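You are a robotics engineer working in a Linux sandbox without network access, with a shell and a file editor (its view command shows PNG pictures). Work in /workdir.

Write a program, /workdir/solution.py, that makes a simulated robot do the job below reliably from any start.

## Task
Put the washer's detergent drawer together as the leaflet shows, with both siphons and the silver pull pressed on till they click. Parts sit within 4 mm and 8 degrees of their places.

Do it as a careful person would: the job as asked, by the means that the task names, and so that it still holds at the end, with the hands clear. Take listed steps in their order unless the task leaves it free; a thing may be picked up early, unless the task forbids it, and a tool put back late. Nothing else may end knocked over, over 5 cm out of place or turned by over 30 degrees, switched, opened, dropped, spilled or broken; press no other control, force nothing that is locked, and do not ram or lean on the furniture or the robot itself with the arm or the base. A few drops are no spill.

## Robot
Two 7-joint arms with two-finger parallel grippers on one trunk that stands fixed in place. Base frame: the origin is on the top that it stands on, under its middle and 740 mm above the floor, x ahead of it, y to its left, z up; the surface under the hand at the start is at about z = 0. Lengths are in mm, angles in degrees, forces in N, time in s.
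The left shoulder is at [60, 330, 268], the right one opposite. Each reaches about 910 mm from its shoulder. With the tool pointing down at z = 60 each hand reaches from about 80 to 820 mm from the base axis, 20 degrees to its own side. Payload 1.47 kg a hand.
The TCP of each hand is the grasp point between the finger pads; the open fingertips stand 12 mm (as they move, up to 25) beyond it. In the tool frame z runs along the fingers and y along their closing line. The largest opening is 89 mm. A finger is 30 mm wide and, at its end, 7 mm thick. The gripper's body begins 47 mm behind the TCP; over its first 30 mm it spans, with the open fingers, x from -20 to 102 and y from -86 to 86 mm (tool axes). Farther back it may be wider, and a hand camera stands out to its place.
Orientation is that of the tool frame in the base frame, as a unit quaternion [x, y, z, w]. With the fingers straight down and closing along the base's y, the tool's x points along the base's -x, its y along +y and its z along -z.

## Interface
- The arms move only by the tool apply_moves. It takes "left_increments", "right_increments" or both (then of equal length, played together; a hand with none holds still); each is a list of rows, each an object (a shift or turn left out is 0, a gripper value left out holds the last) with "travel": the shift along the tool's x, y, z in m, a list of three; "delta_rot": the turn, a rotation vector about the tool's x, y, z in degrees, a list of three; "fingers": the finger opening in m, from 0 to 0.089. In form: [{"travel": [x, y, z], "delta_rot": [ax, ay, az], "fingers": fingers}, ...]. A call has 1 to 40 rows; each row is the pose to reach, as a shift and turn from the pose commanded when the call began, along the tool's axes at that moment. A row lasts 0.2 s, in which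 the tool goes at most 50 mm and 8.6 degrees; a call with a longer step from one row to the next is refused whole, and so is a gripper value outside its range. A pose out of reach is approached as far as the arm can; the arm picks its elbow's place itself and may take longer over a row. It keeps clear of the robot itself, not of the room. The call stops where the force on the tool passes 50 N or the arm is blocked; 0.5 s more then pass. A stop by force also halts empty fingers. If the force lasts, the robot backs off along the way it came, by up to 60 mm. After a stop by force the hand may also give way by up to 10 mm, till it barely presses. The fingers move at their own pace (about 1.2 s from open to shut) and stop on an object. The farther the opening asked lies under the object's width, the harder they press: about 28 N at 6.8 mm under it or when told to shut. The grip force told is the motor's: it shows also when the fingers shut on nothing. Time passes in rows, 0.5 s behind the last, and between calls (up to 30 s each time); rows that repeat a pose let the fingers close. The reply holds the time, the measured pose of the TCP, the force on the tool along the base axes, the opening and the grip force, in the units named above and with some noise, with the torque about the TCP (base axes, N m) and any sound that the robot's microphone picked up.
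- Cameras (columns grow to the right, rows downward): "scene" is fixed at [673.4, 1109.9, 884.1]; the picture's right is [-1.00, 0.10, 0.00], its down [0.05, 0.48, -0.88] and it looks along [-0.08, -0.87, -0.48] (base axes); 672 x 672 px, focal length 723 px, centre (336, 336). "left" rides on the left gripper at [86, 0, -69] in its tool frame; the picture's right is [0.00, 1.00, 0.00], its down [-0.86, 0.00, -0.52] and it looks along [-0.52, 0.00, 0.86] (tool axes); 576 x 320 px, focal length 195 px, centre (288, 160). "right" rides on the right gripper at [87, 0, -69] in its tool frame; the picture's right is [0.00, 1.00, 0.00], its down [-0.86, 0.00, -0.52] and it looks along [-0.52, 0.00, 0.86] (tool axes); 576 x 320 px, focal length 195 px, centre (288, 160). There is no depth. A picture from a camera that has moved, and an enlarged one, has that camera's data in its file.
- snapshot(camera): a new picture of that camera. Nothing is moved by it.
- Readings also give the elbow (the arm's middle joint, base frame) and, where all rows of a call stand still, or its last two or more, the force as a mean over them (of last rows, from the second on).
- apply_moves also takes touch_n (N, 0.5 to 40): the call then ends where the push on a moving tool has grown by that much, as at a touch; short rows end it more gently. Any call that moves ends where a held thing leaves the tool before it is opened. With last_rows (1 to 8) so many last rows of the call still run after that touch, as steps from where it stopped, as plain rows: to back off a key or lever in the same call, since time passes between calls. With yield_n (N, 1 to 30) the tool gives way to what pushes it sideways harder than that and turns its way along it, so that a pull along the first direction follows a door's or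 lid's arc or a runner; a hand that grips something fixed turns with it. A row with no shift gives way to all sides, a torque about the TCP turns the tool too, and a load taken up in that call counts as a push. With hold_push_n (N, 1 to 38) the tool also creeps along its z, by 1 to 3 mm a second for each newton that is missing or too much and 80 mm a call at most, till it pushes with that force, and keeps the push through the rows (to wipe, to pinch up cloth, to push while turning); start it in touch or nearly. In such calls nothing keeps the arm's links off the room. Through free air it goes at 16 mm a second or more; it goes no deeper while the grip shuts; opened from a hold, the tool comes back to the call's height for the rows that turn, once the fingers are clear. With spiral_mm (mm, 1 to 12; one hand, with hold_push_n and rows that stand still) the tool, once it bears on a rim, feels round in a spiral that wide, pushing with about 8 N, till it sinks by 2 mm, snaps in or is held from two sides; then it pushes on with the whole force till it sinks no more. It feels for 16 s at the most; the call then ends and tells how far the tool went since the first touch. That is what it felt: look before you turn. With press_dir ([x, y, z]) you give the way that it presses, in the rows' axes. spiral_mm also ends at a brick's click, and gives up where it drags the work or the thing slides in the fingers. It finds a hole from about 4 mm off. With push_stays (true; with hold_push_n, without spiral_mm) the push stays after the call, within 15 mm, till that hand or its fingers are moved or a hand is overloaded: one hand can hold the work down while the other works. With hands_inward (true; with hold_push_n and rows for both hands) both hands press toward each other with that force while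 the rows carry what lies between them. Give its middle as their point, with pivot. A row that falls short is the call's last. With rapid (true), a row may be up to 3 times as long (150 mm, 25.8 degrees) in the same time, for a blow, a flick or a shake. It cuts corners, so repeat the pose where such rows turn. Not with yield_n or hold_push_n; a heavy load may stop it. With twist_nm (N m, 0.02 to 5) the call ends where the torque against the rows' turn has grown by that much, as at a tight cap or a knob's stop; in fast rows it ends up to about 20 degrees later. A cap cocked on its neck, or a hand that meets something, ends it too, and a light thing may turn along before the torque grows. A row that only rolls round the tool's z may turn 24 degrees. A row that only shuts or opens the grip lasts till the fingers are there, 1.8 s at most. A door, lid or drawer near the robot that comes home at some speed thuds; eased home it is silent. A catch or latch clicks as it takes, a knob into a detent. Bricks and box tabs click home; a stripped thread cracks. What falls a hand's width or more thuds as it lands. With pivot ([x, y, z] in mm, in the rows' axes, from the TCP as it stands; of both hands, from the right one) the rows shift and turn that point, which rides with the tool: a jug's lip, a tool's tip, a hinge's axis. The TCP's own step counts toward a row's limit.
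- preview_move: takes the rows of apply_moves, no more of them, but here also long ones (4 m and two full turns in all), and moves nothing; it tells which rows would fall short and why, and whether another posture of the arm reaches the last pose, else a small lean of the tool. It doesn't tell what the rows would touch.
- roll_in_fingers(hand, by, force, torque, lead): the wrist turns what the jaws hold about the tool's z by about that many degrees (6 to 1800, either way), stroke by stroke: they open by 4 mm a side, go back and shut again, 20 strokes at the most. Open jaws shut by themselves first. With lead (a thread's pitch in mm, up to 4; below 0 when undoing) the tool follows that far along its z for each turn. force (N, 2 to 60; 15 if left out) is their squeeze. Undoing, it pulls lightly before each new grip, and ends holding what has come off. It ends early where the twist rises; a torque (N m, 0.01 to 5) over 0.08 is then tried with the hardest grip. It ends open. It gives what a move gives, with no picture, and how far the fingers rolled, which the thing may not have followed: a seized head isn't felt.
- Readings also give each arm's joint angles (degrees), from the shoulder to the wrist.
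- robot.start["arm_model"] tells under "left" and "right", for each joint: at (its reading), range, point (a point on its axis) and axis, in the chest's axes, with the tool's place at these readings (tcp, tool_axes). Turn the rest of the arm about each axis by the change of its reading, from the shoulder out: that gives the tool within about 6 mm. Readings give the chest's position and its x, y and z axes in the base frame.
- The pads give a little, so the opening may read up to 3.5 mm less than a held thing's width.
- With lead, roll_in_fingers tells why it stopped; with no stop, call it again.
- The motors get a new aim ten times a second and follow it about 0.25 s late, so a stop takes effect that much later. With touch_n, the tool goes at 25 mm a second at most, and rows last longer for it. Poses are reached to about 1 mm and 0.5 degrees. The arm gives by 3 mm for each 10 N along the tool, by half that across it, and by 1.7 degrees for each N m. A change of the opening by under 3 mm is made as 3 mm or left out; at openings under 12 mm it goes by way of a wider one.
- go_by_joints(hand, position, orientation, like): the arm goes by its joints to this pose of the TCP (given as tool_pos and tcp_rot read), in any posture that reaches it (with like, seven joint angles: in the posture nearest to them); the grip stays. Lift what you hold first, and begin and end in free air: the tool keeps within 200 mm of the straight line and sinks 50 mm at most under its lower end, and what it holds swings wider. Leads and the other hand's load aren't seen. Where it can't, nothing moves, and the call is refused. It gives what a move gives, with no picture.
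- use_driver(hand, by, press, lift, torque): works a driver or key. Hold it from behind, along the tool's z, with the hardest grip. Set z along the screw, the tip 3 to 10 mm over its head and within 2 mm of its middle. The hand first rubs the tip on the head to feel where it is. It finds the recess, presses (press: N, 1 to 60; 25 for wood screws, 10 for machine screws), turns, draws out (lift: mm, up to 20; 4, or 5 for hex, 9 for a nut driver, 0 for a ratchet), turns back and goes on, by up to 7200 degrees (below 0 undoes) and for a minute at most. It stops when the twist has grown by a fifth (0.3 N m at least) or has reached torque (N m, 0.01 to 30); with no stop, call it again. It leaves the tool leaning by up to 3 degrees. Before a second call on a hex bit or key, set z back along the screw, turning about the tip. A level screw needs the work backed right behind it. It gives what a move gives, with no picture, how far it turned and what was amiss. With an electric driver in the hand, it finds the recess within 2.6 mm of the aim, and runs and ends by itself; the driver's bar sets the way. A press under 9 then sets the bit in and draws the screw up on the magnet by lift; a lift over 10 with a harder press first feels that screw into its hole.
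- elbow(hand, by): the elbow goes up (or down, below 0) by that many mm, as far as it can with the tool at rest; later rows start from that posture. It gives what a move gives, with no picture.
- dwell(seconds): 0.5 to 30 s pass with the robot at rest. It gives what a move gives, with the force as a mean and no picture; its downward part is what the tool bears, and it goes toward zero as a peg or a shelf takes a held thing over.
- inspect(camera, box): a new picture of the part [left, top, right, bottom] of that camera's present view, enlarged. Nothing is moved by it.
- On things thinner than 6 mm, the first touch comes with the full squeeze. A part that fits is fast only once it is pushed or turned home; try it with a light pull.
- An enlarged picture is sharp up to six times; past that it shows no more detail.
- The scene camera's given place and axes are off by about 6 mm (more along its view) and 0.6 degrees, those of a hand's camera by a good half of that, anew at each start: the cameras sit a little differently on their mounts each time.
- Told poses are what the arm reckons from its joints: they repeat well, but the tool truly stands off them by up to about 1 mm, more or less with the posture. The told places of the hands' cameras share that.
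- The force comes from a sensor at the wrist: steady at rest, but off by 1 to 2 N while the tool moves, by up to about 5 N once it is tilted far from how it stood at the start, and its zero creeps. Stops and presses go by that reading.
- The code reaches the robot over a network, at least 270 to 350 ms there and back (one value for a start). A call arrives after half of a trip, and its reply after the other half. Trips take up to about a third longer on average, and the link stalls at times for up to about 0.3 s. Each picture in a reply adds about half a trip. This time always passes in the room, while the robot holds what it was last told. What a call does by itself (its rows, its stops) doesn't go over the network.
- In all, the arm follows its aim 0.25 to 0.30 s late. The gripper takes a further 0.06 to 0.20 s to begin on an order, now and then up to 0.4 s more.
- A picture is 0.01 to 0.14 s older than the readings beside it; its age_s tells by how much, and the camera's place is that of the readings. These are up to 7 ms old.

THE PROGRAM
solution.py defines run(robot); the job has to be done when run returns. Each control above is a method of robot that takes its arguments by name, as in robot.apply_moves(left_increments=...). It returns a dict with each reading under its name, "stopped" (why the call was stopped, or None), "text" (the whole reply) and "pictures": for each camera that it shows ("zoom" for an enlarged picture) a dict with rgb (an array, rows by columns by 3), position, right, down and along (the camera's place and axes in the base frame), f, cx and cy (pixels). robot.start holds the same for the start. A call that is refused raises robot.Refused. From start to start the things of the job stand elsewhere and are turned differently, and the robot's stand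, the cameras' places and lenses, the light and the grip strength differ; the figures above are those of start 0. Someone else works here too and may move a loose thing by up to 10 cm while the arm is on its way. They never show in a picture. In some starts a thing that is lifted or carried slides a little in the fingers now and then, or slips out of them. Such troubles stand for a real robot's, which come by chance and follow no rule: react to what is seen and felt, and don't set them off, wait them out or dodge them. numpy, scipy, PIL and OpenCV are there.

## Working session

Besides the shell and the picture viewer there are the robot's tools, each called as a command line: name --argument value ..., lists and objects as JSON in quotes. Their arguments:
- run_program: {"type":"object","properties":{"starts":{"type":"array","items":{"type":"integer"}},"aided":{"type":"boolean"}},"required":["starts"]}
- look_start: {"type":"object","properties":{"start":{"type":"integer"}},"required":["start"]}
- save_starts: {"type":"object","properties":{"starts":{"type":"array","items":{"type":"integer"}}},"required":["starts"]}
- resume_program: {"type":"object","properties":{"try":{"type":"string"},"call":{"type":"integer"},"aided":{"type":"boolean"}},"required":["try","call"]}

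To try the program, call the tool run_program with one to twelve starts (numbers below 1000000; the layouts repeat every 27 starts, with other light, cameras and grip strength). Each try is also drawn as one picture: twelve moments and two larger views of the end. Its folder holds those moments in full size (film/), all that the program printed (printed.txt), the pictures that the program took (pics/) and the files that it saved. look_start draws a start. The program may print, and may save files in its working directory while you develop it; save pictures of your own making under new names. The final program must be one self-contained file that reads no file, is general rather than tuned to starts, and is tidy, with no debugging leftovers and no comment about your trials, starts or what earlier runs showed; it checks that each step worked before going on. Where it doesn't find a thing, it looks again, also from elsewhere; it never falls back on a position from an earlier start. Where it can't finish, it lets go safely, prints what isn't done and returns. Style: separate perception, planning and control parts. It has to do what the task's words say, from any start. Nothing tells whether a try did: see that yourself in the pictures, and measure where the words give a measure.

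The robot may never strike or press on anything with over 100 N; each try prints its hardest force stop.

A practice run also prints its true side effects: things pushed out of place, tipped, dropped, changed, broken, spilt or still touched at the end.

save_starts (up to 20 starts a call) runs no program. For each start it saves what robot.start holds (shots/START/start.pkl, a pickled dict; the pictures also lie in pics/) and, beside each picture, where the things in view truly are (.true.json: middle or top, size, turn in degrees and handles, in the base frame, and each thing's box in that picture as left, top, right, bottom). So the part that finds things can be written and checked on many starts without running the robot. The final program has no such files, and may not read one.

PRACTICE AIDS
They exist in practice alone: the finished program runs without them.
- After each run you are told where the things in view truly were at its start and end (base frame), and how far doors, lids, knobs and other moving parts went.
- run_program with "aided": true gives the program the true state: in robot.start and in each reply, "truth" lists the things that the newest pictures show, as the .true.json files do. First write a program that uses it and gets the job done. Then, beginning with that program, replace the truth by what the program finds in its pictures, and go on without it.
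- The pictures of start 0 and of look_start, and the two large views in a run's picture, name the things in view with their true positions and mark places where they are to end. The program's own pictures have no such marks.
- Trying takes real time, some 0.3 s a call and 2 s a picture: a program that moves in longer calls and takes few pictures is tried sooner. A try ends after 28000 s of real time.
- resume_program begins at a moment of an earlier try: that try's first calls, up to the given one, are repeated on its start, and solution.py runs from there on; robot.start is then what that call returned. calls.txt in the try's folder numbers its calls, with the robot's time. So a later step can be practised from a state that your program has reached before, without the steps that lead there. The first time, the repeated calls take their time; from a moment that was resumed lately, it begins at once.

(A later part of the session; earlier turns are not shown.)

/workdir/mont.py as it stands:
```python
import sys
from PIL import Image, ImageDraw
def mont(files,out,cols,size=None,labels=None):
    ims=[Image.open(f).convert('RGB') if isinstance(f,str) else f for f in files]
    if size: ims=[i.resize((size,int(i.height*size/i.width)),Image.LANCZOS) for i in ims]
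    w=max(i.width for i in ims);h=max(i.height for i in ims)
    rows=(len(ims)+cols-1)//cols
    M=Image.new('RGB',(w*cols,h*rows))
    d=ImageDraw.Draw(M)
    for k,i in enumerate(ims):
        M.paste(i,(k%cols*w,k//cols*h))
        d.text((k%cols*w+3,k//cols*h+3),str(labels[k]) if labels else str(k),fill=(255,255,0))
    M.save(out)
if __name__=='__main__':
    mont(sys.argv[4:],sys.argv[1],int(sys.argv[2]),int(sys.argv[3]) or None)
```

```bash
cd /workdir && cat src/room.py src/kin.py
```

```text
TRAVEL_HEIGHT = 84  # over every part, wherever it may have been put


class Terrain:
    """A height map of things, which are thereby solid down to the table, and copies of it widened by margins."""
    MARGINS = (0, 1, 2, 3, 5, 8, 12, 18, 26)

    def __init__(self, things):
        extent = np.vstack([TABLE_MIDDLE] + [apply(t.pose, t.shape.skin) for t in things])[:, :2].astype(int)
        self.corner, self.size = extent.min(axis=0) - 32, np.ptp(extent, axis=0) + 64
        top = np.zeros(self.size, np.float32)
        for thing in things:
            for solid in thing.shape.solids:
                self._draw(top, solid, thing.pose)
        self.maps = {0: top}
        for inner, outer in zip(self.MARGINS, self.MARGINS[1:]):
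            disc = cv2.getStructuringElement(cv2.MORPH_ELLIPSE, (2 * (outer - inner) + 1,) * 2)
            self.maps[outer] = cv2.dilate(self.maps[inner], disc)

    def _draw(self, top, solid, at):
        cells = self._cells(apply(at, solid.skin(400.0)))
        low, high = np.maximum(np.min(cells, axis=1) - 2, 0), np.minimum(np.max(cells, axis=1) + 3, self.size)
        x, y = np.ogrid[low[0]:high[0], low[1]:high[1]]
        normals, offsets = solid.planes()
        normals = normals @ at[:3, :3].T
        above, below = np.inf, -np.inf
        for normal, offset in zip(normals, offsets + normals @ at[:3, 3]):
            room = offset - normal[0] * (x + self.corner[0]) - normal[1] * (y + self.corner[1])
            if normal[2] >= 0:
                above = np.minimum(above, room / (normal[2] + 1e-9))
            else:
                below = np.maximum(below, room / normal[2])
        patch = top[low[0]:high[0], low[1]:high[1]]
        np.maximum(patch, np.where(above > below, above, 0), out=patch)

    def _cells(self, points):
        return tuple(np.clip((points[..., k] - self.corner[k] + 0.5).astype(int), 0, self.size[k] - 1) for k in (0, 1))

    def height(self, points, margin=0):
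        return self.maps[margin][self._cells(points)]

    def headroom(self, points, margin=0):
        """The least height of the points over what lies within the margin around them."""
        return (points[..., 2] - self.height(points, margin)).min(axis=-1)

    def leeway(self, points):
        """The widest margin that the points keep sideways, or 0 if they touch something."""
        cells, kept = self._cells(points), 0
        for margin in self.MARGINS[1:6]:
            if (points[:, 2] - self.maps[margin][cells]).min() < 1.5:
                break
            kept = margin
        return kept


class Reach:
    """Where one arm can go among the things, the robot's columns and mast, and the other arm in a given posture."""
    UNDERSIDE = unit([v for v in itertools.product((-1, 0, 1), (-1, 0, 1), (-1, 0)) if any(v)])

    def __init__(self, hand, terrain, beside):
        self.hand, self.arm, self.terrain, other = hand, hand.arm, terrain, hand.other.arm
        # Till the tall leaflet has been found, the shoulder's housing is kept turned away from the table.
        self.least_turn = -180 if terrain.maps[0].max() > 200 else 20
        columns = [np.r_[arm.shoulder[:2], z] for arm in (self.arm, other) for z in (30, 110, 190, 270)]
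        columns += [(-20, 0, z) for z in range(30, 700, 80)]
        tool, balls = other.forward(beside)
        self.balls = np.vstack([columns, balls, apply(tool, [CAMERA[:3, 3], 10 * Z])])
        self.radii = np.r_[np.full(len(columns), 70), Arm.BALL_RADII, 45, 60]

    def clearance(self, postures):
        """How far the links of each posture keep from the things and from the rest of the robot."""
        balls, housing = self.arm.forward(postures)[1], self.arm.housing(postures)
        margins = Terrain.MARGINS[::-1]
        margin = np.select([self.terrain.headroom(housing, m) > 8 for m in margins], margins, -20)
        underside = Arm.BALL_RADII[:9, None, None] * self.UNDERSIDE
        underside[:2, :, 2] *= 0.75  # the upper arm is wider than it is thick
        gaps = np.linalg.norm(balls[:, :, None] - self.balls, axis=-1) - Arm.BALL_RADII[:, None] - self.radii
        gaps[:, :5, :4] = np.inf
        links = self.terrain.headroom(balls[:, :9, None] + underside, 18).min(axis=1)
        return np.min([np.maximum(2 * margin - 10, margin / 2), links, gaps.min(axis=(1, 2))], axis=0)

    def off_robot(self, points):
        return (np.linalg.norm(points[..., None, :] - self.balls, axis=-1) > self.radii + 5).all()

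    def posture(self, tool, near=None):
        """The best free posture for a tool pose, and its cost: with the elbow up, or else close to `near`."""
        spare, twist = (10, 95) if near is None else (4, max(95, abs(near[2]) + 15))
        q = self.arm.inverse(tool, spare)
        q = q[(q[:, 0] > self.least_turn) & (np.abs(q[:, 2]) < twist) & (q[:, 3] > 12) & (q[:, 3] < 160)]
        if not len(q) or not self.off_robot(apply(tool, hand_skin(FULL_OPENING)[::12])):
            return None, np.inf
        if near is None:
            balls = self.arm.forward(q)[1]
            line, elbow = unit(balls[:, 7] - self.arm.shoulder), balls[:, 2] - self.arm.shoulder
            side = unit(cross(Z, line))
            swivel = np.degrees(np.arctan2((elbow * side).sum(1), (elbow * cross(line, side)).sum(1)))
            cost = (swivel / 20) ** 2 + (q[:, 2] / 90) ** 2 + (q[:, 4] / 110) ** 2
            cost += np.abs(q - self.hand.joints).sum(axis=1) / 300
            cost += np.clip([np.abs(q[:, 6]) - 140, 35 - q[:, 3], 30 - q[:, 5]], 0, None).sum(axis=0) / 12
        else:
            cost = np.abs(q - near).max(axis=1) / 20
        best = np.argsort(cost)[:30]
        room = self.clearance(q[best])
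        cramp = 3 * _ramp(room, 40, 0) + 12 * _ramp(room, 9, 0) if near is None else 0
        cost = np.where((room >= 1) & (cost[best] < 5), cost[best] + cramp, np.inf)
        return (q[best[cost.argmin()]], cost.min()) if np.isfinite(cost.min()) else (None, np.inf)

    def sweep_clear(self, start, end, skin):
        """Whether the arm, and the points that ride with its tool, pass high and free from one posture to another."""
        path = np.linspace(start, end, int(np.abs(end - start).max() / 2) + 2)
        tools, room = self.arm.forward(path)[0], self.clearance(path)
        points = skin @ tools[:, :3, :3].transpose(0, 2, 1) + tools[:, None, :3, 3]
        return (points[..., 2].min() > TRAVEL_HEIGHT and (self.terrain.headroom(points, 26) > 22).all()
                and (room > min(5, room[0] - 2)).all() and self.off_robot(points[1:, ::8]))

    def beeline(self, start, end, skin, level):
        """Postures between two others that keep the tool on the straight way, and its skin over a level."""
        first, last = self.arm.forward(np.array([start, end]))[0][:, :3, 3]
        count, stops = int(max(np.linalg.norm(last - first) / 90, np.abs(end - start).max() / 50)) + 2, []
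        for spot, near in zip(np.linspace(first, last, count)[1:-1], np.linspace(start, end, count)[1:-1]):
            stops.append(self.posture(_lifted(pose(spot, self.arm.forward(near)[0][:3, :3]), skin, level), near)[0])
        return stops

    def route(self, goal, posture, skin, origin=None):
        """The lowest free way to a tool pose, if any: a pose to rise to, and the postures from there to above the goal.

        A load, held now or to be taken at the `origin`, goes by the beeline where it can, so as to stay over the table.
        """
        here, joints = origin or (self.hand.tool, self.hand.joints)
        ways = [self.beeline] * bool(self.hand.part or origin) + [lambda *_: [], lambda *_: [self.hand.home]]
        for way, level in itertools.product(ways, TRAVEL_HEIGHT + np.array([3, 12, 25, 50, 90, 140, 200, 260])):
            risen = _lifted(here, skin, level)
            start, strain = self.posture(risen, joints) if risen[2, 3] > here[2, 3] else (joints, 0)
            end, stretch = self.posture(_lifted(goal, skin, level), posture)
            if np.isfinite(strain + stretch):
                stops = [start, *way(start, end, skin, level), end]
                if (all(stop is not None for stop in stops)
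                        and all(self.sweep_clear(*leg, skin) for leg in itertools.pairwise(stops))):
                    return risen, stops[1:]
        return None


def _lifted(tool, skin, level):
    """The tool pose, raised as far as it takes for the points that ride with it to be over a level."""
    return shifted(tool, max(0, level - apply(tool, skin)[:, 2].min()) * Z)


def tool_down(heading, pitch=0.0):
    """The tool pointing down with its camera facing `heading`; a pitch tips the fingers the way that it faces."""
    return turn(Z, heading) @ turn(Y, 180 - pitch)


def plan_view(reach, target, distance, earlier, skin, hiding, variety):
    """A tool pose and posture that show the target from another side than the earlier camera poses did.

    With a `variety` over 0 the camera is to be turned differently as well; below 0 the wrist is spared.
    """
    here, options = reach.hand.tool @ CAMERA, []
    for heading, pitch in itertools.product(range(0, 360, 30), (-30, -15, 0, 15, 30)):
        rot = tool_down(heading, pitch) @ CAMERA[:3, :3]
        for across, down, extra in itertools.product((-0.6, 0, 0.6), (-0.35, 0), (0, 60, 140)):
            sight = rot @ unit([across, down, 1])
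            if sight[2] > -0.66:
                continue
            fresh = min([np.linalg.norm(sight - unit(target - c[:3, 3]))
                         + max(variety, 0) * np.linalg.norm(rot - c[:3, :3]) for c in earlier], default=-sight[2])
            score = min(fresh, 0.8 + 3 * max(variety, 0)) + min(variety, 0) * np.linalg.norm(rot - here[:3, :3])
            options.append((score - extra / 250 - abs(pitch) / 400, pose(target - (distance + extra) * sight, rot)))
    for _, camera in sorted(options, key=lambda option: -option[0]):
        tool = camera @ inverse(CAMERA)
        points = apply(tool, skin)
        free = points[:, 2].min() > TRAVEL_HEIGHT + 3 and reach.terrain.headroom(points, 26) > 30
        if free and not hiding(camera[:3, 3]):
            posture, cost = reach.posture(tool)
            if cost < 4:
                yield tool, posture


# ======================================================================================================================
# Planning
# ======================================================================================================================
def _spin(axis, angles):
    """Rotation matrices about the y (1) or z (2) axis for an array of angles in radians."""
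    i, j = (axis + 1) % 3, (axis + 2) % 3
    out = np.zeros(np.shape(angles) + (3, 3))
    out[..., axis, axis] = 1
    out[..., i, i] = out[..., j, j] = np.cos(angles)
    out[..., j, i] = np.sin(angles)
    out[..., i, j] = -out[..., j, i]
    return out


class Arm:
    """Kinematics of one arm, whose joints turn about z, y, z, y, z, y, z when it stands straight up."""
    BALL_RADII = np.array([80, 80, 85, 65, 62, 60, 60, 68, 60, 52, 58, 58])

    def __init__(self, model, chest):
        points, axes = np.array(model["point"] + [model["tcp"]]), unit(model["axis"])
        tool = np.array(model["tool_axes"]).T
        for j, reading in enumerate(model["at"]):
            undo = turn(axes[j], -reading)
            points[j + 1:] = (points[j + 1:] - points[j]) @ undo.T + points[j]
            axes[j + 1:], tool = axes[j + 1:] @ undo.T, undo @ tool
        self.signs, self.tool = np.round(axes.sum(axis=1)), np.round(tool)
        self.shoulder = points[0] + chest
        self.upper, self.fore, self.hand = points[3] - points[0], points[4] - points[3], points[7] - points[4]
        self.limits = np.array(model["range"]).T

    def forward(self, postures):
        """Tool poses and the centres of the balls that wrap the links, for an array of postures."""
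        q = np.radians(postures) * self.signs
        r3 = _spin(2, q[..., 0]) @ _spin(1, q[..., 1]) @ _spin(2, q[..., 2])
        r4 = r3 @ _spin(1, q[..., 3])
        r6 = r4 @ _spin(2, q[..., 4]) @ _spin(1, q[..., 5])
        elbow = self.shoulder + r3 @ self.upper
        wrist = elbow + r4 @ self.fore
        tools = np.tile(np.eye(4), q.shape[:-1] + (1, 1))
        tools[..., :3, :3], tools[..., :3, 3] = r6 @ _spin(2, q[..., 6]) @ self.tool, wrist + r6 @ self.hand
        balls = [self.shoulder + (elbow - self.shoulder) * s for s in (0.3, 0.65, 1)]
        balls += [wrist - r4[..., 2] * back for back in (280, 210, 140, 70, 0)]
        balls += [tools[..., :3, 3] - tools[..., :3, 2] * back for back in (260, 205, 140, 85)]
        return tools, np.stack(balls, axis=-2)

    def stops(self, start, end):
        """Postures on the way from one to another, so close that the robot takes the direct way between them."""
        path = np.linspace(start, end, 21)
        tcp = self.forward(path)[0][:, :3, 3]
        bow = np.linalg.norm(tcp - np.linspace(tcp[0], tcp[-1], 21), axis=1).max()
        if bow < 110 and tcp[:, 2].min() > tcp[[0, -1], 2].min() - 30 and np.abs(end - start).max() < 160:
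            return [end]
        # With the upper arm upright two joints are in line, and the posture that the robot picks is uncertain.
        middle = path[max(range(6, 15), key=lambda k: min(abs(path[k, 1]), 15) - abs(k - 10))]
        return self.stops(start, middle) + self.stops(middle, end)

    def housing(self, postures):
        """Points on the shoulder's housing, which stands out to the inner side."""
        q = np.radians(postures) * self.signs
        ring = _spin(1, np.radians(np.arange(0, 360, 30))) @ (47 * X)
        flanks = [(x, 0, z) for x in (-47, 47) for z in range(15, 125, 15)]
        outline = np.vstack([ring + 120 * Z * (ring[:, 2:] > 0), flanks])
        points = np.vstack([outline + y * self.signs[0] * Y for y in (45, 65, 82, 98, 113, 128)])
        return self.shoulder + points @ (_spin(2, q[..., 0]) @ _spin(1, q[..., 1])).swapaxes(-1, -2)

    def inverse(self, tool, spare=6.0):
        """All postures (sampled over the last joint) that reach a tool pose and keep `spare` off the joints' ends."""
        q7 = np.radians(np.arange(-174, 175, 3.0))
        r6 = tool[:3, :3] @ self.tool.T @ _spin(2, -q7)
        wrist = tool[:3, 3] - self.shoulder - r6 @ self.hand
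        a, b = np.linalg.norm(self.upper), np.linalg.norm(self.fore)
        found = []
        with np.errstate(invalid="ignore"):
            bend = np.arccos(((wrist ** 2).sum(1) - a * a - b * b) / (2 * a * b))
            q4 = bend + np.arctan2(*self.upper[::2]) - np.arctan2(*self.fore[::2])
            w4 = _spin(1, -q4) @ self.upper + self.fore
            w6 = np.einsum("nji,nj->ni", r6, wrist)
            for branch, flip in itertools.product((-1, 1), repeat=2):
                q6 = branch * np.arccos(w4[:, 2] / np.hypot(w6[:, 0], w6[:, 2])) - np.arctan2(w6[:, 0], w6[:, 2])
                u = np.einsum("nij,nj->ni", _spin(1, q6), w6)
                q5 = np.arctan2(0, w4[:, 0]) - np.arctan2(u[:, 1], u[:, 0])
                r3 = r6 @ _spin(1, -q6) @ _spin(2, -q5) @ _spin(1, -q4)
                q1 = np.arctan2(flip * r3[:, 1, 2], flip * r3[:, 0, 2])
                q3 = np.arctan2(flip * r3[:, 2, 1], -flip * r3[:, 2, 0])
                found.append(np.c_[q1, flip * np.arccos(r3[:, 2, 2]), q3, q4, q5, q6, q7])
            q = (np.degrees(np.vstack(found)) * self.signs + 180) % 360 - 180
            return q[((q > self.limits[0] + spare) & (q < self.limits[1] - spare)).all(axis=1)]
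```

```bash
cd /workdir && cat src/grasp.py
```

```text
HANDOVER = 7.0  # what passing a part to the other hand costs, against steep tools, tight berths and strained postures


@dataclass
class Grip:
    """A way to hold a part: the tool's pose in the part's frame, and the faces between the pads."""
    hold: np.ndarray
    pinch: Pinch
    cost: float = 0.0
    skims: bool = False  # the part is so flat that the fingertips have to feel for what it lies on
    plays: tuple = (8, 5, 3)  # how far each finger may stand off the part before it closes
    skew: np.ndarray = field(default_factory=pose)  # how the closing fingers turn the part, in its own frame
    mishaps: int = 0

    @property
    def width(self):
        return self.pinch.width

    @property
    def kind(self):
        return self.hold[:3, :3].round(2).tobytes(), self.pinch

    def opening(self, play):
        return round(np.clip(self.width + 2 * play, NARROW, FULL_OPENING))


@dataclass
class Goal:
    """A pose for a part, and the heights over it from which the part may be let go."""
    pose: np.ndarray
    cost: float = 0.0
    drops: tuple = (0,)


@dataclass
class Berth:
    """Where the tool stands to take a part, to let it go or to push it."""
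    tool: np.ndarray
    opening: float
    cost: float
    goal: Goal = None
    drop: float = 0.0
    posture: np.ndarray = None


@dataclass
class Transfer:
    """How an arm takes a part, and where it leaves it unless it passes it to the other hand."""
    reach: Reach
    grip: Grip
    taking: Berth
    leaving: Berth
    cost: float


@dataclass
class Meeting:
    """Where one hand holds a part out, and where the other waits to take it in a new grip."""
    giving: Berth
    waiting: Berth
    grip: Grip
    cost: float


def cheapest(options):
    return min(filter(None, options), key=lambda option: option.cost, default=None)


def lean(grip, at):
    """How far the tool leans when it holds a part that is in this pose."""
    return angle(at[:3, :3] @ grip.hold[:3, 2], -Z)


def finger_axes(part, pinch):
    """The tool's axes, in the part's frame, for each way to come at a pinch from above; and how awkward that way is."""
    up, any_side = part.pose[2, :3], part.twins > 2 and not pinch.axis[2]
    spins = np.degrees(np.arctan2(-up[0], up[1])) + np.arange(0, 180, 15) if any_side else [0]
    for spin, flip in itertools.product(spins, SIDES):
        closing = flip * turn(Z, spin) @ pinch.axis
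        slope = abs(up @ closing)
        for roll in np.arange(-180, 180, 7.5) if slope < (0.3 if part.twins > 2 else 0.75) else ():
            ahead = turn(closing, roll) @ (-Y if pinch.axis[2] else -Z)
            if (tilt := angle(ahead, -up)) < 63:
                yield np.c_[cross(closing, ahead), closing, ahead], (tilt / 35) ** 2 + 6 * slope


def grips(part):
    """The ways to take hold of a part as it lies; those like ways that were tried before cost more."""
    up, found = part.pose[2, :3], []
    for pinch in part.pinches:
        tip, height = fingertip(pinch.width), up @ pinch.spot - (part.shape.skin @ up).min()
        for axes, cost in finger_axes(part, pinch):
            tool = part.pose @ pose(pinch.spot - tip * axes[:, 2], axes)
            cost += pinch.cost + 3 * sum(np.max(gap(tool, earlier)) < 25 for earlier in part.tried)
            for depth, aside in itertools.product(pinch.depths, (0, -6, 6, -11, 11)):
                overlap = 0.6 * (max(pinch.depths) - depth) + (aside / 8) ** 2
                found.append(Grip(pose(pinch.spot + axes @ (aside, 0, depth - tip), axes), pinch, cost + overlap))
            slope = up @ axes[:, 1]
            if abs(slope) < 0.4 and height - abs(slope) * pinch.width / 2 < 8:
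                level = turn(unit(cross(up, axes[:, 1])), np.degrees(np.arcsin(slope))) @ axes
                corner = np.clip(-100 * up @ level[:, 0], -15, 15), 0, tip
                hold = pose(pinch.spot + (4 - height) * up - level @ corner, level)
                found.append(Grip(hold, pinch, cost + 2, skims=True))
    return found


def fishing_grips(part):
    """Grips for a part that is hemmed in: with hardly any play, or askew so that the closing fingers turn it square."""
    found = []
    for grip, by in itertools.product(grips(part), (0, -8, 8, -16, 16, -24, 24)):
        if not by or lean(grip, part.pose) < 10:
            skew = pose(grip.pinch.spot, turn(part.pose[2, :3], by)) @ pose(-np.array(grip.pinch.spot))
            found.append(replace(grip, cost=grip.cost + abs(by) / 8, plays=(8, 5, 3, 1.5), skew=skew))
    return found


def fits(part, grip, opening):
    """Whether the fingers go round the part at this opening, and shut on the faces that they are meant for."""
    def nearest(hold, points):
        points = apply(hold, points)
        near = np.linalg.norm(points - part.shape.middle, axis=1) < part.shape.radius + 9
        return part.shape.distance(points[near]).min(initial=9)

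    return (nearest(grip.hold, hand_skin(round(grip.width + 3), True)) > 0.8
            and nearest(grip.skew @ grip.hold, hand_skin(opening)) >= min(grip.plays) / 2)


def roomiest(terrain, at, grip, suits=lambda opening: True):
    """The berth at a part's pose with the opening that leaves the fingers most room, or None if there is no room."""
    options, tool = [], at @ grip.hold
    if not (spare := terrain.leeway(apply(tool, hand_skin(round(grip.width), True)))):
        return None
    for play in grip.plays:
        opening = grip.opening(play)
        room = min(play, spare, terrain.leeway(apply(tool, hand_skin(opening))))
        if room and suits(opening):
            options.append(Berth(tool, opening, 6 / room))
            if room == play:
                break
    return cheapest(options)


def reachable(reach, berth):
    """The berth with the arm's posture, if the arm gets there straight down from above."""
    posture, cost = reach.posture(berth.tool)
    if posture is None or reach.posture(shifted(berth.tool, 80 * Z), posture)[1] > 2.5:
        return None
    return replace(berth, posture=posture, cost=berth.cost + cost)


def takings(reach, part, options, rating=lambda grip: grip.cost, per_kind=3, per_pinch=np.inf):
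    """Those of the grips in which an arm can take a part as it lies, with their berths, in the order of a rating."""
    found = collections.Counter()
    for grip in sorted((grip for grip in options if rating(grip) < np.inf), key=rating):
        if found[grip.kind] < per_kind and found[grip.pinch] < per_pinch:
            berth = roomiest(reach.terrain, part.pose @ grip.skew, grip, functools.partial(fits, part, grip))
            if berth := berth and reachable(reach, berth):
                found.update((grip.kind, grip.pinch))
                yield grip, berth


def plan_leaving(reach, grip, goals):
    """The best berth from which a part that is held in this grip comes to one of the first goals within reach."""
    def berth_at(goal):
        options = []
        for drop in goal.drops:
            if berth := roomiest(reach.terrain, shifted(goal.pose, drop * Z), grip):
                options.append(replace(berth, goal=goal, drop=drop, cost=berth.cost + goal.cost + drop / 6))
                if berth.cost <= 2:
                    break
        return options and reachable(reach, cheapest(options))

    return cheapest(itertools.islice(filter(None, map(berth_at, goals)), 16))


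def loaded_skin(part, grip):
    return np.vstack([hand_skin(round(grip.width)), apply(inverse(grip.hold), part.shape.skin)])


def seats(part):
    """The goals at which a part is fitted."""
    drops = tuple(range(0, max(int(part.lead_in) - 9, 1), 4))
    return [Goal(part.base.pose @ pose(part.seat, turn(Z, spin)), 0, drops)
            for spin in np.linspace(0, 360, part.twins, endpoint=False)]


def plan_seating(reach, part, grip):
    """The best berth at a part's seat, if the arm can carry it there in this grip."""
    berth, home = plan_leaving(reach, grip, seats(part)), reach.hand.home
    origin = reach.arm.forward(home)[0], home
    return berth if berth and reach.route(berth.tool, berth.posture, loaded_skin(part, grip), origin) else None


def awkwardness(part, grip):
    """What it costs to fit a part in this grip, with a leaning tool or a camera that sees it at a grazing angle."""
    tilt, steepness = lean(grip, np.eye(4)), 30 if part.twins > 2 or part.pose[2, 2] < 0.5 else 15
    grazing = _ramp(unit(apply(grip.hold, CAMERA[:3, 3]))[2], 0.65, 0.3)
    return grip.cost + (tilt / steepness) ** 2 + 2 * grazing if tilt < 70 else np.inf


def plan_fitting(reach, part):
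    """The best way for one arm to take a part straight to its seat."""
    found, rating = [], functools.partial(awkwardness, part)
    for count, (grip, taking) in enumerate(takings(reach, part, grips(part), rating)):
        if count > (30 if found else 90) or (found and rating(grip) + 2 > cheapest(found).cost):
            break
        if leaving := plan_leaving(reach, grip, seats(part)):
            found.append(Transfer(reach, grip, taking, leaving, rating(grip) + taking.cost + leaving.cost))
    for transfer in sorted(found, key=lambda t: t.cost)[:4]:
        taking, leaving = transfer.taking, transfer.leaving
        if (reach.route(taking.tool, taking.posture, hand_skin(taking.opening))
                and reach.route(leaving.tool, leaving.posture, loaded_skin(part, transfer.grip),
                                (taking.tool, taking.posture))):
            return transfer
    return None


def apart(first, second):
    """Whether two hands keep clear of each other in these grips on one part, shut or a little open."""
    between = inverse(first.hold) @ second.hold
    return all(hand_shape(first.opening(a)).distance(apply(between, hand_skin(second.opening(b), tips_only))).min() > 4
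               for a, b, tips_only in ((0, 0, True), (0, 6, False), (6, 0, False)))


def second_grips(part, held, rests, rating):
    """Grips for a second hand on a part that is held, with the tool upright in one of the part's ways of lying."""
    options = [grip for rest in rests for grip in grips(replace(part, pose=pose(rot=rest), tried=[]))
               if not grip.skims and lean(grip, pose(rot=rest)) < 25]
    found, weighed = set(), collections.Counter()
    for grip in sorted((grip for grip in options if grip.hold[:3, 2] @ held.hold[:3, 2] < 0.4), key=rating):
        weighed[grip.pinch] += 1
        if weighed[grip.pinch] < 500 and grip.kind not in found and apart(held, grip):
            if fits(part, grip, grip.opening(6)):
                found.add(grip.kind)
                yield replace(grip, cost=rating(grip))


def seat_grips(reach, part, held):
    """The grips in which an arm can take a part over from the other hand and fit it."""
    rating = functools.partial(awkwardness, replace(part, pose=np.eye(4)))
    for grip in itertools.islice(second_grips(part, held, part.rests[:1], rating), 12):
        if leaving := plan_seating(reach, part, grip):
            yield replace(grip, cost=grip.cost + leaving.cost)


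def stand_off(part):
    """How far a hand stands back from its grip on a part that the other holds."""
    return max(110, part.shape.radius + 45)


def meeting_poses(giver, part, held, grip):
    """Free poses in the air for a part that two hands hold, with each tool pointing inward and down."""
    first, second, options = held.hold[:3, 2], grip.hold[:3, 2], []
    skins = np.vstack([apply(g.hold @ pose(-back * Z), hand_skin(g.opening(6))[::5]) for g in (held, grip)
                       for back in np.linspace(0, stand_off(part), 3)] + [part.shape.skin[::5]]) - part.shape.middle
    inward = -np.sign(giver.arm.shoulder[1]) * Y
    across = Rotation.align_vectors(inward, first - second)[0].as_matrix()
    for roll, slant, yaw in itertools.product(range(0, 360, 20), (0, -25, 25), (0, -25, 25)):
        rot = turn(Z, yaw) @ turn(X, slant) @ turn(Y, roll) @ across
        tools, lowest = np.stack([first, second]) @ rot.T, (skins @ rot[2]).min()
        if tools[:, 2].max() >= 0.1:
            continue
        for x, y, extra in itertools.product((450, 380, 520, 310), (0, -130, 130, -240, 240), (0, 70, 160)):
            middle = np.array([x, y, TRAVEL_HEIGHT + 15 + extra - lowest])
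            strain = (abs(slant) + abs(yaw)) / 50 + np.linalg.norm(middle - (450, 0, 100)) / 100 + tools[:, 2].sum()
            options.append((strain, middle, rot))
    for _, middle, rot in sorted(options, key=lambda option: option[0]):
        if giver.terrain.headroom(middle + skins @ rot.T, 26) > 24:
            yield pose(middle - rot @ part.shape.middle, rot)


def plan_meeting(giver, taker, part, held, grip, origin):
    """The best place for the arms to meet, with ways to it that are free."""
    back, found = pose(-stand_off(part) * Z), []
    for at in itertools.islice(meeting_poses(giver, part, held, grip), 500):
        tools = at @ held.hold, at @ grip.hold
        (offer, strain), (take, stretch) = giver.posture(tools[0]), taker.posture(tools[1])
        if np.isfinite(strain + stretch) and giver.posture(tools[0] @ back, offer)[1] < 2.5:
            waiting, beside = tools[1] @ back, Reach(taker.hand, taker.terrain, offer)
            wait, shift = beside.posture(waiting, take)
            if (shift < 2.5 and giver.route(tools[0], offer, loaded_skin(part, held), origin)
                    and beside.route(waiting, wait, hand_skin(grip.opening(6)))):
                found.append(Meeting(Berth(tools[0], held.opening(6), strain, posture=offer),
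                                     Berth(waiting, grip.opening(6), stretch, posture=wait),
                                     grip, HANDOVER + grip.cost + (strain + stretch) / 2))
        if len(found) == 5:
            break
    return cheapest(found)


def plan_handover(giver, taker, part, held, origin=None, back=True):
    """A meeting after which the other hand can fit the part or, if it may go `back`, return it in a better grip."""
    options = sorted(itertools.islice(seat_grips(taker, part, held), 4), key=lambda grip: grip.cost)
    if back:
        others = itertools.islice(second_grips(part, held, part.rests, lambda grip: grip.cost), 20)
        returns = (replace(grip, cost=grip.cost + HANDOVER) for grip in others if any(seat_grips(giver, part, grip)))
        options = itertools.chain(options, itertools.islice(returns, 4))
    return next(filter(None, (plan_meeting(giver, taker, part, held, grip, origin) for grip in options)), None)


def plan_passing(giver, taker, part, back):
    """A good way for one arm to take a part and pass it to the other."""
    options, found = takings(giver, part, grips(part), per_kind=2, per_pinch=12), []
    for grip, taking in sorted(options, key=lambda option: option[0].cost + option[1].cost)[:3 if back else None]:
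        if found and (back or grip.cost + taking.cost + HANDOVER + 6 > cheapest(found).cost or len(found) > 12):
            break
        if giver.route(taking.tool, taking.posture, hand_skin(taking.opening)):
            if meeting := plan_handover(giver, taker, part, grip, (taking.tool, taking.posture), back):
                found.append(Transfer(giver, grip, taking, None, grip.cost + taking.cost + meeting.cost))
    return cheapest(found)


def plan_fishing(reach, part):
    """The best way for an arm to get hold of a part at all, whatever it can do with it then."""
    options = itertools.islice(takings(reach, part, fishing_grips(part), per_kind=1), 20)
    return cheapest(Transfer(reach, grip, taking, None, grip.cost + taking.cost) for grip, taking in options)


def plan_transfer(reaches, part):
    """The best way to begin with a part; the second arm, or both of them, count where the first is awkward."""
    first, second = reaches
    best = plan_fitting(first, part)
    if not best or best.cost > 6:
        other = plan_fitting(second, part)
        best = cheapest([best, other and replace(other, cost=other.cost + 2)])
    for back in (False, True):
        if not best or best.cost > (2 + 2 * back) * HANDOVER:
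            best = cheapest([best, plan_passing(first, second, part, back), plan_passing(second, first, part, back)])
    return best or plan_fishing(first, part) or plan_fishing(second, part)


def free_spots(terrain, part, rest, boards):
    """Goals at which a part lies on a board in a given way, those with most room around them first."""
    goals, shape = [], part.shape
    ring = 50 * unit([v for v in itertools.product((-1, 0, 1), (-1, 0, 1), (0,))])
    for yaw in range(0, 360, 30):
        rot = turn(Z, yaw) @ rest
        body = (shape.skin[::3] - shape.middle) @ rot.T
        lift = -((shape.skin - shape.middle) @ rot[2]).min()
        for board, x, y in itertools.product(boards, range(-75, 76, 25), range(-100, 101, 25)):
            middle = np.r_[apply(board.pose, (x, y, 0))[:2], BOARD_TOP + lift]
            if terrain.height(middle + 1.2 * body).min() > BOARD_TOP - 1 > terrain.height(middle + body, 12).max() - 2:
                crowding = np.abs(terrain.height(middle + ring, 26) - BOARD_TOP).mean() / 10
                cost = crowding + np.hypot(x, y) / 100 + np.linalg.norm(middle - part.pose[:3, 3]) / 150
                goals.append(Goal(pose(middle - rot @ shape.middle, rot), cost, (0, 3, 6, 10)))
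    return sorted(goals, key=lambda goal: goal.cost)


def plan_setting_down(reach, part, grip, boards):
    """A berth from which a held part comes to lie on a board: so that the tool leans least, or else as it hangs."""
    def tilt(rest):
        return lean(grip, pose(rot=rest))

    spins = [turn(Z, spin) for spin in np.linspace(0, 360, part.twins, endpoint=False)]
    rests = sorted((min((rest @ spin for spin in spins), key=tilt) for rest in part.rests), key=tilt)
    for rest in (*(rest for rest in rests if tilt(rest) < 70), tool_down(0) @ grip.hold[:3, :3].T):
        if berth := plan_leaving(reach, grip, free_spots(reach.terrain, part, rest, boards)):
            return berth
    return None


def plan_poke(reach, tip, headings, path=(np.zeros(3),)):
    """The best berth for shut fingers that point down at a spot and go on by each of the path's shifts."""
    berths = []
    for heading in headings:
        tool = pose(tip + fingertip(0) * Z, tool_down(heading))
        room = min(reach.terrain.leeway(apply(shifted(tool, by), hand_skin(0))) for by in path)
        berths.append(room and reachable(reach, Berth(tool, 0, 6 / room)))
    return cheapest(berths)


def free_ways(terrain, part):
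    """Level paths along which a part can be drawn, those that lead to most room first."""
    points, options = apply(part.pose, part.shape.skin), []
    ring = 0.6 * turn(Z, np.arange(0, 360, 20)[:, None]) @ X * part.shape.radius + part.middle

    def snags(by):
        return (terrain.height(points + by) > points[:, 2] + 3).sum()

    for heading, length in itertools.product(yaw_of(part.base.pose) + np.arange(0, 360, 15), (8, 16, 25, 35)):
        path = np.linspace(0, length, length // 3 + 1)[:, None] * turn(Z, heading)[:, 0]
        out = part.middle - TABLE_MIDDLE
        safe = np.linalg.norm((out + path[-1])[:2] / (200, 500)) < 1.2 or path[-1] @ out < 0
        if safe and max(map(snags, path)) <= snags(path[0]) + 2:
            crowding = sum(np.minimum(terrain.height(ring + path[-1], margin), 40).mean() for margin in (8, 18, 26))
            options.append((crowding - length / 10, path))
    return [path for _, path in sorted(options, key=lambda option: option[0])]


def plan_dragging(reach, part):
    """A berth on top of a part that is hemmed in, and a level way from there to where the fingers get round it."""
    points, found = apply(part.pose, part.shape.skin), []
    ridge = points[points[:, 2] > points[:, 2].max() - 4]
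    along = np.linalg.svd(ridge - ridge.mean(axis=0), full_matrices=False)[2][0]
    spots = [ridge.mean(axis=0) + k * part.shape.radius * along for k in (0, -0.4, 0.4)]
    headings = yaw_of(part.base.pose) + np.arange(0, 360, 45)
    for path in free_ways(reach.terrain, part):
        if len(found) < 6 and all(np.linalg.norm(path[-1] - way) > 7 for _, _, way in found):
            if berth := next(filter(None, (plan_poke(reach, spot, headings, path) for spot in spots)), None):
                taking = plan_fishing(reach, replace(part, pose=shifted(part.pose, path[-1])))
                found.append((taking.cost if taking else 100, berth, path[-1]))
    return min(found, key=lambda option: option[0], default=(0, None, None))[1:]
```

```bash
cd /workdir && cat runs/038_start1039/printed.txt; ls runs/038_start1039 runs/038_start1039/film; grep -n -i "thud\|left the\|slip" runs/038_start1039/calls.txt | head -20; cat off.py rp.py
```

```text
The pink siphon: it has swung round in the fingers.
The release catch: the approach was stopped in row 5 (right hand): the force on the tool changed by as much as was asked; the commanded pose now lies on the row's line, as far along as the tool got.
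The release catch: the swing was stopped (right hand): the held thing left the tool; the commanded pose is now the measured one.
The front panel: the swing was stopped (right hand): the held thing left the tool; the commanded pose is now the measured one.
The front panel: the lift was stopped in row 4 (right hand): the held thing left the tool; the commanded pose is now the measured one.
The front panel: the front panel isn't to be seen.
The front panel: the front panel isn't to be seen.
The front panel: the front panel isn't to be seen.
The front panel: the front panel isn't to be seen.
The front panel: the front panel isn't to be seen.
The front panel: the front panel isn't to be seen.
Stopped: the front panel won't go in.
Not fitted: front panel, silver pull.
runs/038_start1039:
calls.txt
film
film.png
pics
printed.txt
solution.py

runs/038_start1039/film:
00_0s.png
01_37s.png
02_129s.png
03_209s.png
04_347s.png
05_478s.png
06_777s.png
07_1067s.png
08_1315s.png
09_1536s.png
10_1899s.png
11_2163s.png
import pickle,sys,os,time,glob
import numpy as np
np.set_printoptions(precision=2,suppress=True,linewidth=220)
for f in 'geom parts vision scene kin room grasp hand look job'.split():
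    if os.path.exists(f'src/{f}.py'): exec(compile(open(f'src/{f}.py').read(),f'src/{f}.py','exec'))
class FakeRobot:
    def __init__(s,n): s.start=pickle.load(open(f'shots/{n}/start.pkl','rb'))
from PIL import Image, ImageDraw
from mont import mont
class FH:
    def __init__(s,n): s.name=n; s.mount=np.eye(4); s.white=np.float32([0.02,-0.07]); s.part=None; s.other=None
def load(run):
    log,truth=pickle.load(open(f'runs/{run}/log.pkl','rb')); H={n:FH(n) for n in ('left','right')}; V=[]
    for z in log:
        h=H[z['hand']]; h.tool,h.width=z['tool'],z['width']; z['rgb']=cv2.imdecode(z['png'],1)
        v=View(z,h); v.tag=z['tag']; v.truth=z.get('truth'); V.append(v)
    return H,V,truth
TN={'shell':'detergent drawer shell','leaflet':'detergent drawer leaflet','front panel':'drawer front panel','silver pull':'silver drawer pull'}
def tn(t): return TN.get(t.name,t.name)
def overlay(v,items,scale=1,mask=True):
    im=v.rgb.copy()
    if mask: im[~v.clear]=im[~v.clear]//2+np.uint8([0,0,100])
    im=cv2.resize(im,None,fx=scale,fy=scale,interpolation=cv2.INTER_CUBIC)
    for shape,T in items:
        if T is None: continue
        P,t,o,outl,idx=shape.visible_edges(apply(inverse(T),v.camera[:3,3]))
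        for u,ol in zip((v.project(apply(T,P))+.5)*scale-.5,outl):
            if abs(u).max()<5000: cv2.circle(im,tuple(int(x) for x in np.round(u*16)),12,(255,0,0) if ol else (0,255,255),-1,cv2.LINE_AA,4)
    return Image.fromarray(im)

def err(t,at,T):
    c=apply(at,t.shape.middle); tr=T[tn(t)]
    tilt=np.degrees(np.arccos(np.clip(at[2,2],-1,1)))
    dy=(yaw_of(at)-tr['yaw']+180/t.twins)%(360/t.twins)-180/t.twins
    return f"d={np.linalg.norm(c-tr['centre']):5.1f} dz={c[2]-tr['centre'][2]:4.1f} tilt {tilt:4.0f}/{tr['tilt']:3.0f} dyaw {dy:5.1f}"
def whiten(H,V,shell):
    for h in H.values():
        h.white=np.median(np.vstack([v.chroma()[v.silhouette(shell.shape.solids,shell.pose,0)&v.clear] for v in V if v.hand is h and v.tag.startswith('shell')]),axis=0)

def log(*a): print(*a)
def truth(*a): return ''
def load2(run):
    """views of a dev run, each with its own frozen hand"""
    L,T=pickle.load(open(f'runs/{run}/log.pkl','rb')); V=[]
    for z in L:
        h=FH(z['hand']); h.tool,h.width,h.mount,h.white=z['tool'],z['width'],z['mount'],z['white']; z['rgb']=cv2.imdecode(z['png'],1)
        if z['rgb'] is None or z['rgb'].ndim<3: V.append(None); continue
        v=View(z,h); v.truth=z['truth']; v.poses=z['poses']; v.call=z['call']; V.append(v)
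    return V
def scene_at(v):
    sc=Scene()
    for t in (sc.leaflet,*sc.boards,sc.shell,*sc.parts): t.pose=v.poses.get(t.name)
    return sc
def show(V,ids,cols=3,size=500,out='pics/m.png',only=None):
    ims=[]
    for i in ids:
        sc=scene_at(V[i]); ims.append(overlay(V[i],[(t.shape,t.pose) for t in sc.known() if only is None or any(o in t.name for o in only)],mask=False))
    mont(ims,out,cols,size,ids)
"""replay of an unaided run's pictures, with the calibration of a dev run of the same start"""
exec(open('off.py').read())
import json
def cam(p): return pose(p['position'],Rotation.from_matrix(np.array([p['right'],p['down'],p['along']]).T).as_matrix())
def replay(run,dev,k=0):
    global job,sc,A,L,Rr,view,pics
    st=pickle.load(open(sorted(glob.glob(f'runs/{dev}/state_*.pkl'),key=lambda f:int(f.split('_')[-1][:-4]))[k],'rb')) if glob.glob(f'runs/{dev}/state_*.pkl') else None
    if st is None:
        Lg,T=pickle.load(open(f'runs/{dev}/log.pkl','rb'))
    class R: start=st['start'] if st else pickle.load(open(f'shots/{run.split("start")[1]}/start.pkl','rb'))
    job=Job(R); sc=job.scene; A=job.arms; L,Rr=A.hands
    if st:
        for t in (sc.leaflet,*sc.boards,sc.shell,*sc.parts): t.pose,t.fitted=st['things'][t.name]
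        for h in A.hands: h.mount,h.white,h.home,h.tool,h.joints,h.width=st['hands'][h.name]; h.joints=h.home; h.tool=h.arm.forward(h.home)[0]
    else:
        for t in (sc.leaflet,*sc.boards,sc.shell,*sc.parts): t.pose=Lg[-1]['poses'].get(t.name)
        for h in A.hands:
            z=[z for z in Lg if z['hand']==h.name][-1]; h.mount,h.white=z['mount'],z['white']
        for h in A.hands: A.choose_home(h)
        for h in A.hands: h.joints=h.home; h.tool=h.arm.forward(h.home)[0]
    C={n:inverse(pose(R.start[n+'_tool_pos'],Rotation.from_quat(R.start[n+'_tcp_rot']).as_matrix()))@cam(R.start['pictures'][n]) for n in ('left','right')}
    pics={int(f.split('/')[-1].split('_')[0]):f for f in sorted(glob.glob(f'runs/{run}/pics/*.png'))}
    def view(i,width=14,hand=None):
        f=pics[i]; p=json.load(open(f[:-3]+'json')); p['rgb']=np.array(Image.open(f).convert('RGB'))
        n=hand or ('left' if 'left' in f else 'right'); H=L if n=='left' else Rr
        h=FH(n); h.mount,h.white=H.mount,H.white; h.tool=cam(p)@inverse(C[n]); h.width=width
        return View(p,h)
```

View /workdir/runs/038_start1039/film.png

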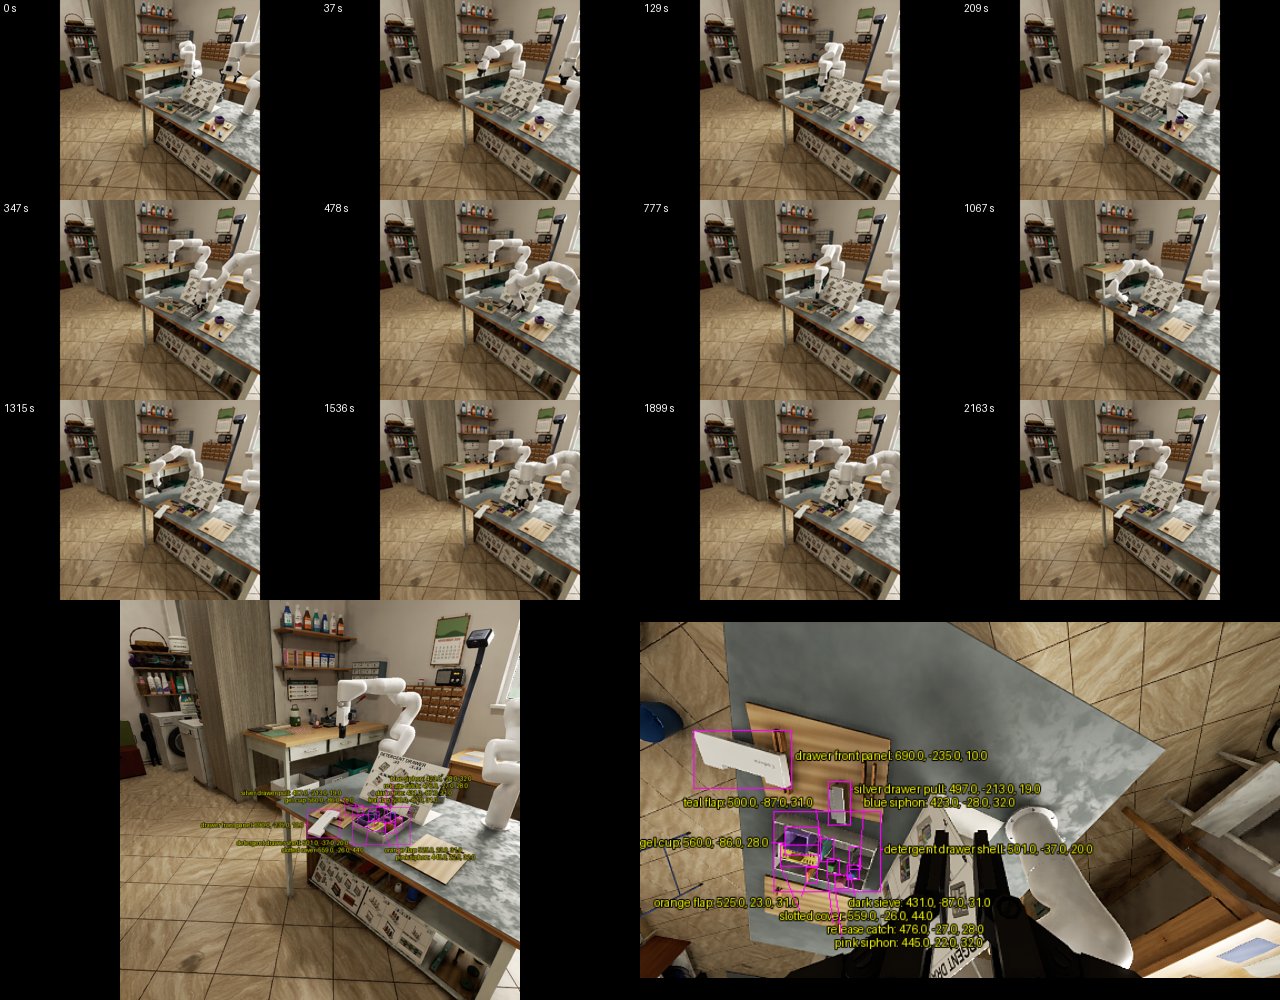

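```bash
cd /workdir && python pm.py 038_start1039 560,566,570,574,576,578,580,584,590 3 500; cat pm.py; ls t7*.py t8*.py 2>/dev/null; cat t75.py
```

```text
"""pm.py run id,id,... [cols] [size]"""
import sys,glob
from mont import mont
ids=sys.argv[2].split(',')
fs=[glob.glob(f'runs/{sys.argv[1]}/pics/{int(i):03d}_*.png')[0] for i in ids]
mont(fs,'pics/m.png',int(sys.argv[3]) if len(sys.argv)>3 else 3,int(sys.argv[4]) if len(sys.argv)>4 else 500,ids)
t7.py
t70.py
t71.py
t72.py
t73.py
t74.py
t75.py
t76.py
t77.py
t78.py
t8.py
# re-run close searches for the pull
import re
exec(open('off.py').read())
def log(*a): pass
runs=[r for r in sorted(glob.glob('runs/0[23]*')) if os.path.exists(r+'/log.pkl') and os.path.exists(r+'/log.txt') and '025_start47' not in r]
for r in runs[int(sys.argv[1])::2]:
    hits=[(int(m[1]),float(m[2]),m[0]) for m in re.finditer(r'v(\d+) \d+s\] find silver pull 38 (\S+) .*',open(r+'/log.txt').read()) if float(m[2])>0.5 and 'tilt 0/' not in m[0] and 'tilt 1/' not in m[0]]
    if not hits: continue
    L,T=pickle.load(open(r+'/log.pkl','rb'))
    def view(z):
        h=FH(z['hand']); h.tool,h.width,h.mount,h.white=z['tool'],z['width'],z['mount'],z['white']; z['rgb']=cv2.imdecode(z['png'],1); v=View(z,h); v.poses=z['poses']; return v
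    for i,sh,line in hits:
        if i+1>=len(L) or 'poses' not in L[i]: continue
        V=[view(L[k]) for k in (i-2,i-1,i)]; sc=scene_at(view(L[i+1])); p=sc.parts[-1]; tr=L[i]['truth'].get('silver drawer pull')
        if p.pose is None or not tr: continue
        others=sc.known(p); at=p.pose; p.tried=[np.eye(4)]*int(sc.parts[-2].pose is not None and sc.parts[-2].misfit()[0]<5)
        new,s=search(p,V,p.middle,38,others,(4,40),[at])
        e=[np.linalg.norm(apply(w,p.shape.middle)-tr['centre']) for w in (at,new)]
        print(r[5:],i,f"tilt {angle(at[:3,2],Z):3.0f} err {e[0]:5.1f} {e[1]:5.1f} share {sh:.2f} {s:.2f}",flush=True)Traceback (most recent call last):
  File "/workdir/pm.py", line 5, in <module>
    fs=[glob.glob(f'runs/{sys.argv[1]}/pics/{int(i):03d}_*.png')[0] for i in ids]
        ~~~~~~~~~~~~~~~~~~~~~~~~~~~~~~~~~~~~~~~~~~~~~~~~~~~~~~~~^^^
IndexError: list index out of range
```

```bash
cd /workdir && ls runs/038_start1039/pics | grep png | tail -150 | tr '\n' ' '; cat t76.py
```

```text
657_right.png 659_right.png 661_zoom.png 664_zoom.png 666_zoom.png 668_zoom.png 670_zoom.png 672_zoom.png 674_right.png 676_right.png 678_right.png 680_zoom.png 682_zoom.png 684_zoom.png 688_left.png 690_left.png 692_left.png 695_right.png 697_right.png 700_right.png 702_right.png 704_right.png 706_right.png 709_zoom.png 711_zoom.png 713_zoom.png 716_left.png 718_left.png 720_left.png 723_right.png 725_right.png 727_right.png 729_right.png 731_right.png 733_right.png 738_left.png 740_left.png 742_left.png 745_right.png 747_right.png 749_right.png 751_zoom.png 753_zoom.png 755_zoom.png 757_zoom.png 759_zoom.png 761_zoom.png 763_right.png 765_right.png 767_right.png 769_zoom.png 772_zoom.png 774_zoom.png 778_left.png 780_left.png 782_left.png 785_right.png 787_right.png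 789_right.png 791_right.png 794_right.png 796_right.png 798_zoom.png 800_zoom.png 802_zoom.png 806_left.png 808_left.png 810_left.png 813_right.png 815_right.png 817_right.png 819_right.png 821_right.png 823_right.png 827_left.png 829_left.png 831_left.png 834_right.png 836_right.png 838_right.png 840_zoom.png 842_zoom.png 844_zoom.png 847_zoom.png 849_zoom.png 851_zoom.png 853_right.png 855_right.png 857_right.png 859_zoom.png 861_zoom.png 863_zoom.png 867_left.png 869_left.png 871_left.png 874_right.png 876_right.png 878_right.png 880_right.png 883_right.png 885_right.png 887_zoom.png 889_zoom.png 891_zoom.png 895_left.png 897_left.png 899_left.png 902_right.png 904_right.png 906_right.png 908_right.png 910_right.png 912_right.png 916_left.png 918_left.png 920_left.png 923_right.png 925_right.png 927_right.png 930_zoom.png 932_zoom.png 935_zoom.png 937_zoom.png 939_zoom.png 941_zoom.png 943_right.png 945_right.png 947_right.png 949_zoom.png 951_zoom.png 953_zoom.png 957_left.png 959_left.png 961_left.png 964_right.png 966_right.png 968_right.png 970_right.png 972_right.png 974_right.png 976_zoom.png 978_zoom.png 980_zoom.png 985_left.png 987_left.png 989_left.png 992_right.png 994_right.png 996_right.png 998_right.png exec(open('rp.py').read())
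def log(*a): pass
ims=[]
for s,(x,y,yaw) in ((1033,(521,-23,96)),(1038,(524,32,102))):
    replay(f'038_start{s}',f'039_start{s}',9)
    ids=sorted(pics)[-4:]; V=[view(i) for i in ids]
    sc.shell.pose=pose((x,y,0),turn(Z,yaw))
    for p in sc.parts: p.pose=p.base.pose@pose(p.seat); p.fitted=True; p.tried=[np.eye(4)]
    print(s,ids,job.lookout.find(sc.shell,V,sc.shell.middle,20),sc.shell.middle,yaw_of(sc.shell.pose))
    for p in sc.parts:
        o=sc.known(p); p.pose=fit(p.shape,p.pose,V,(2,2,3,2,2,2),(3,2,1.4,1,0.7,0.5),o)
        print('  ',p.name,'%.2f %.0f'%support(p.shape,p.pose,V,o),np.round(p.misfit(),1),[round(support(p.shape,p.pose,[v],o)[0],2) for v in V])
    ims+=[Image.fromarray(v.rgb) for v in V]
mont(ims,'pics/m.png',4,480,list(range(8)))
```

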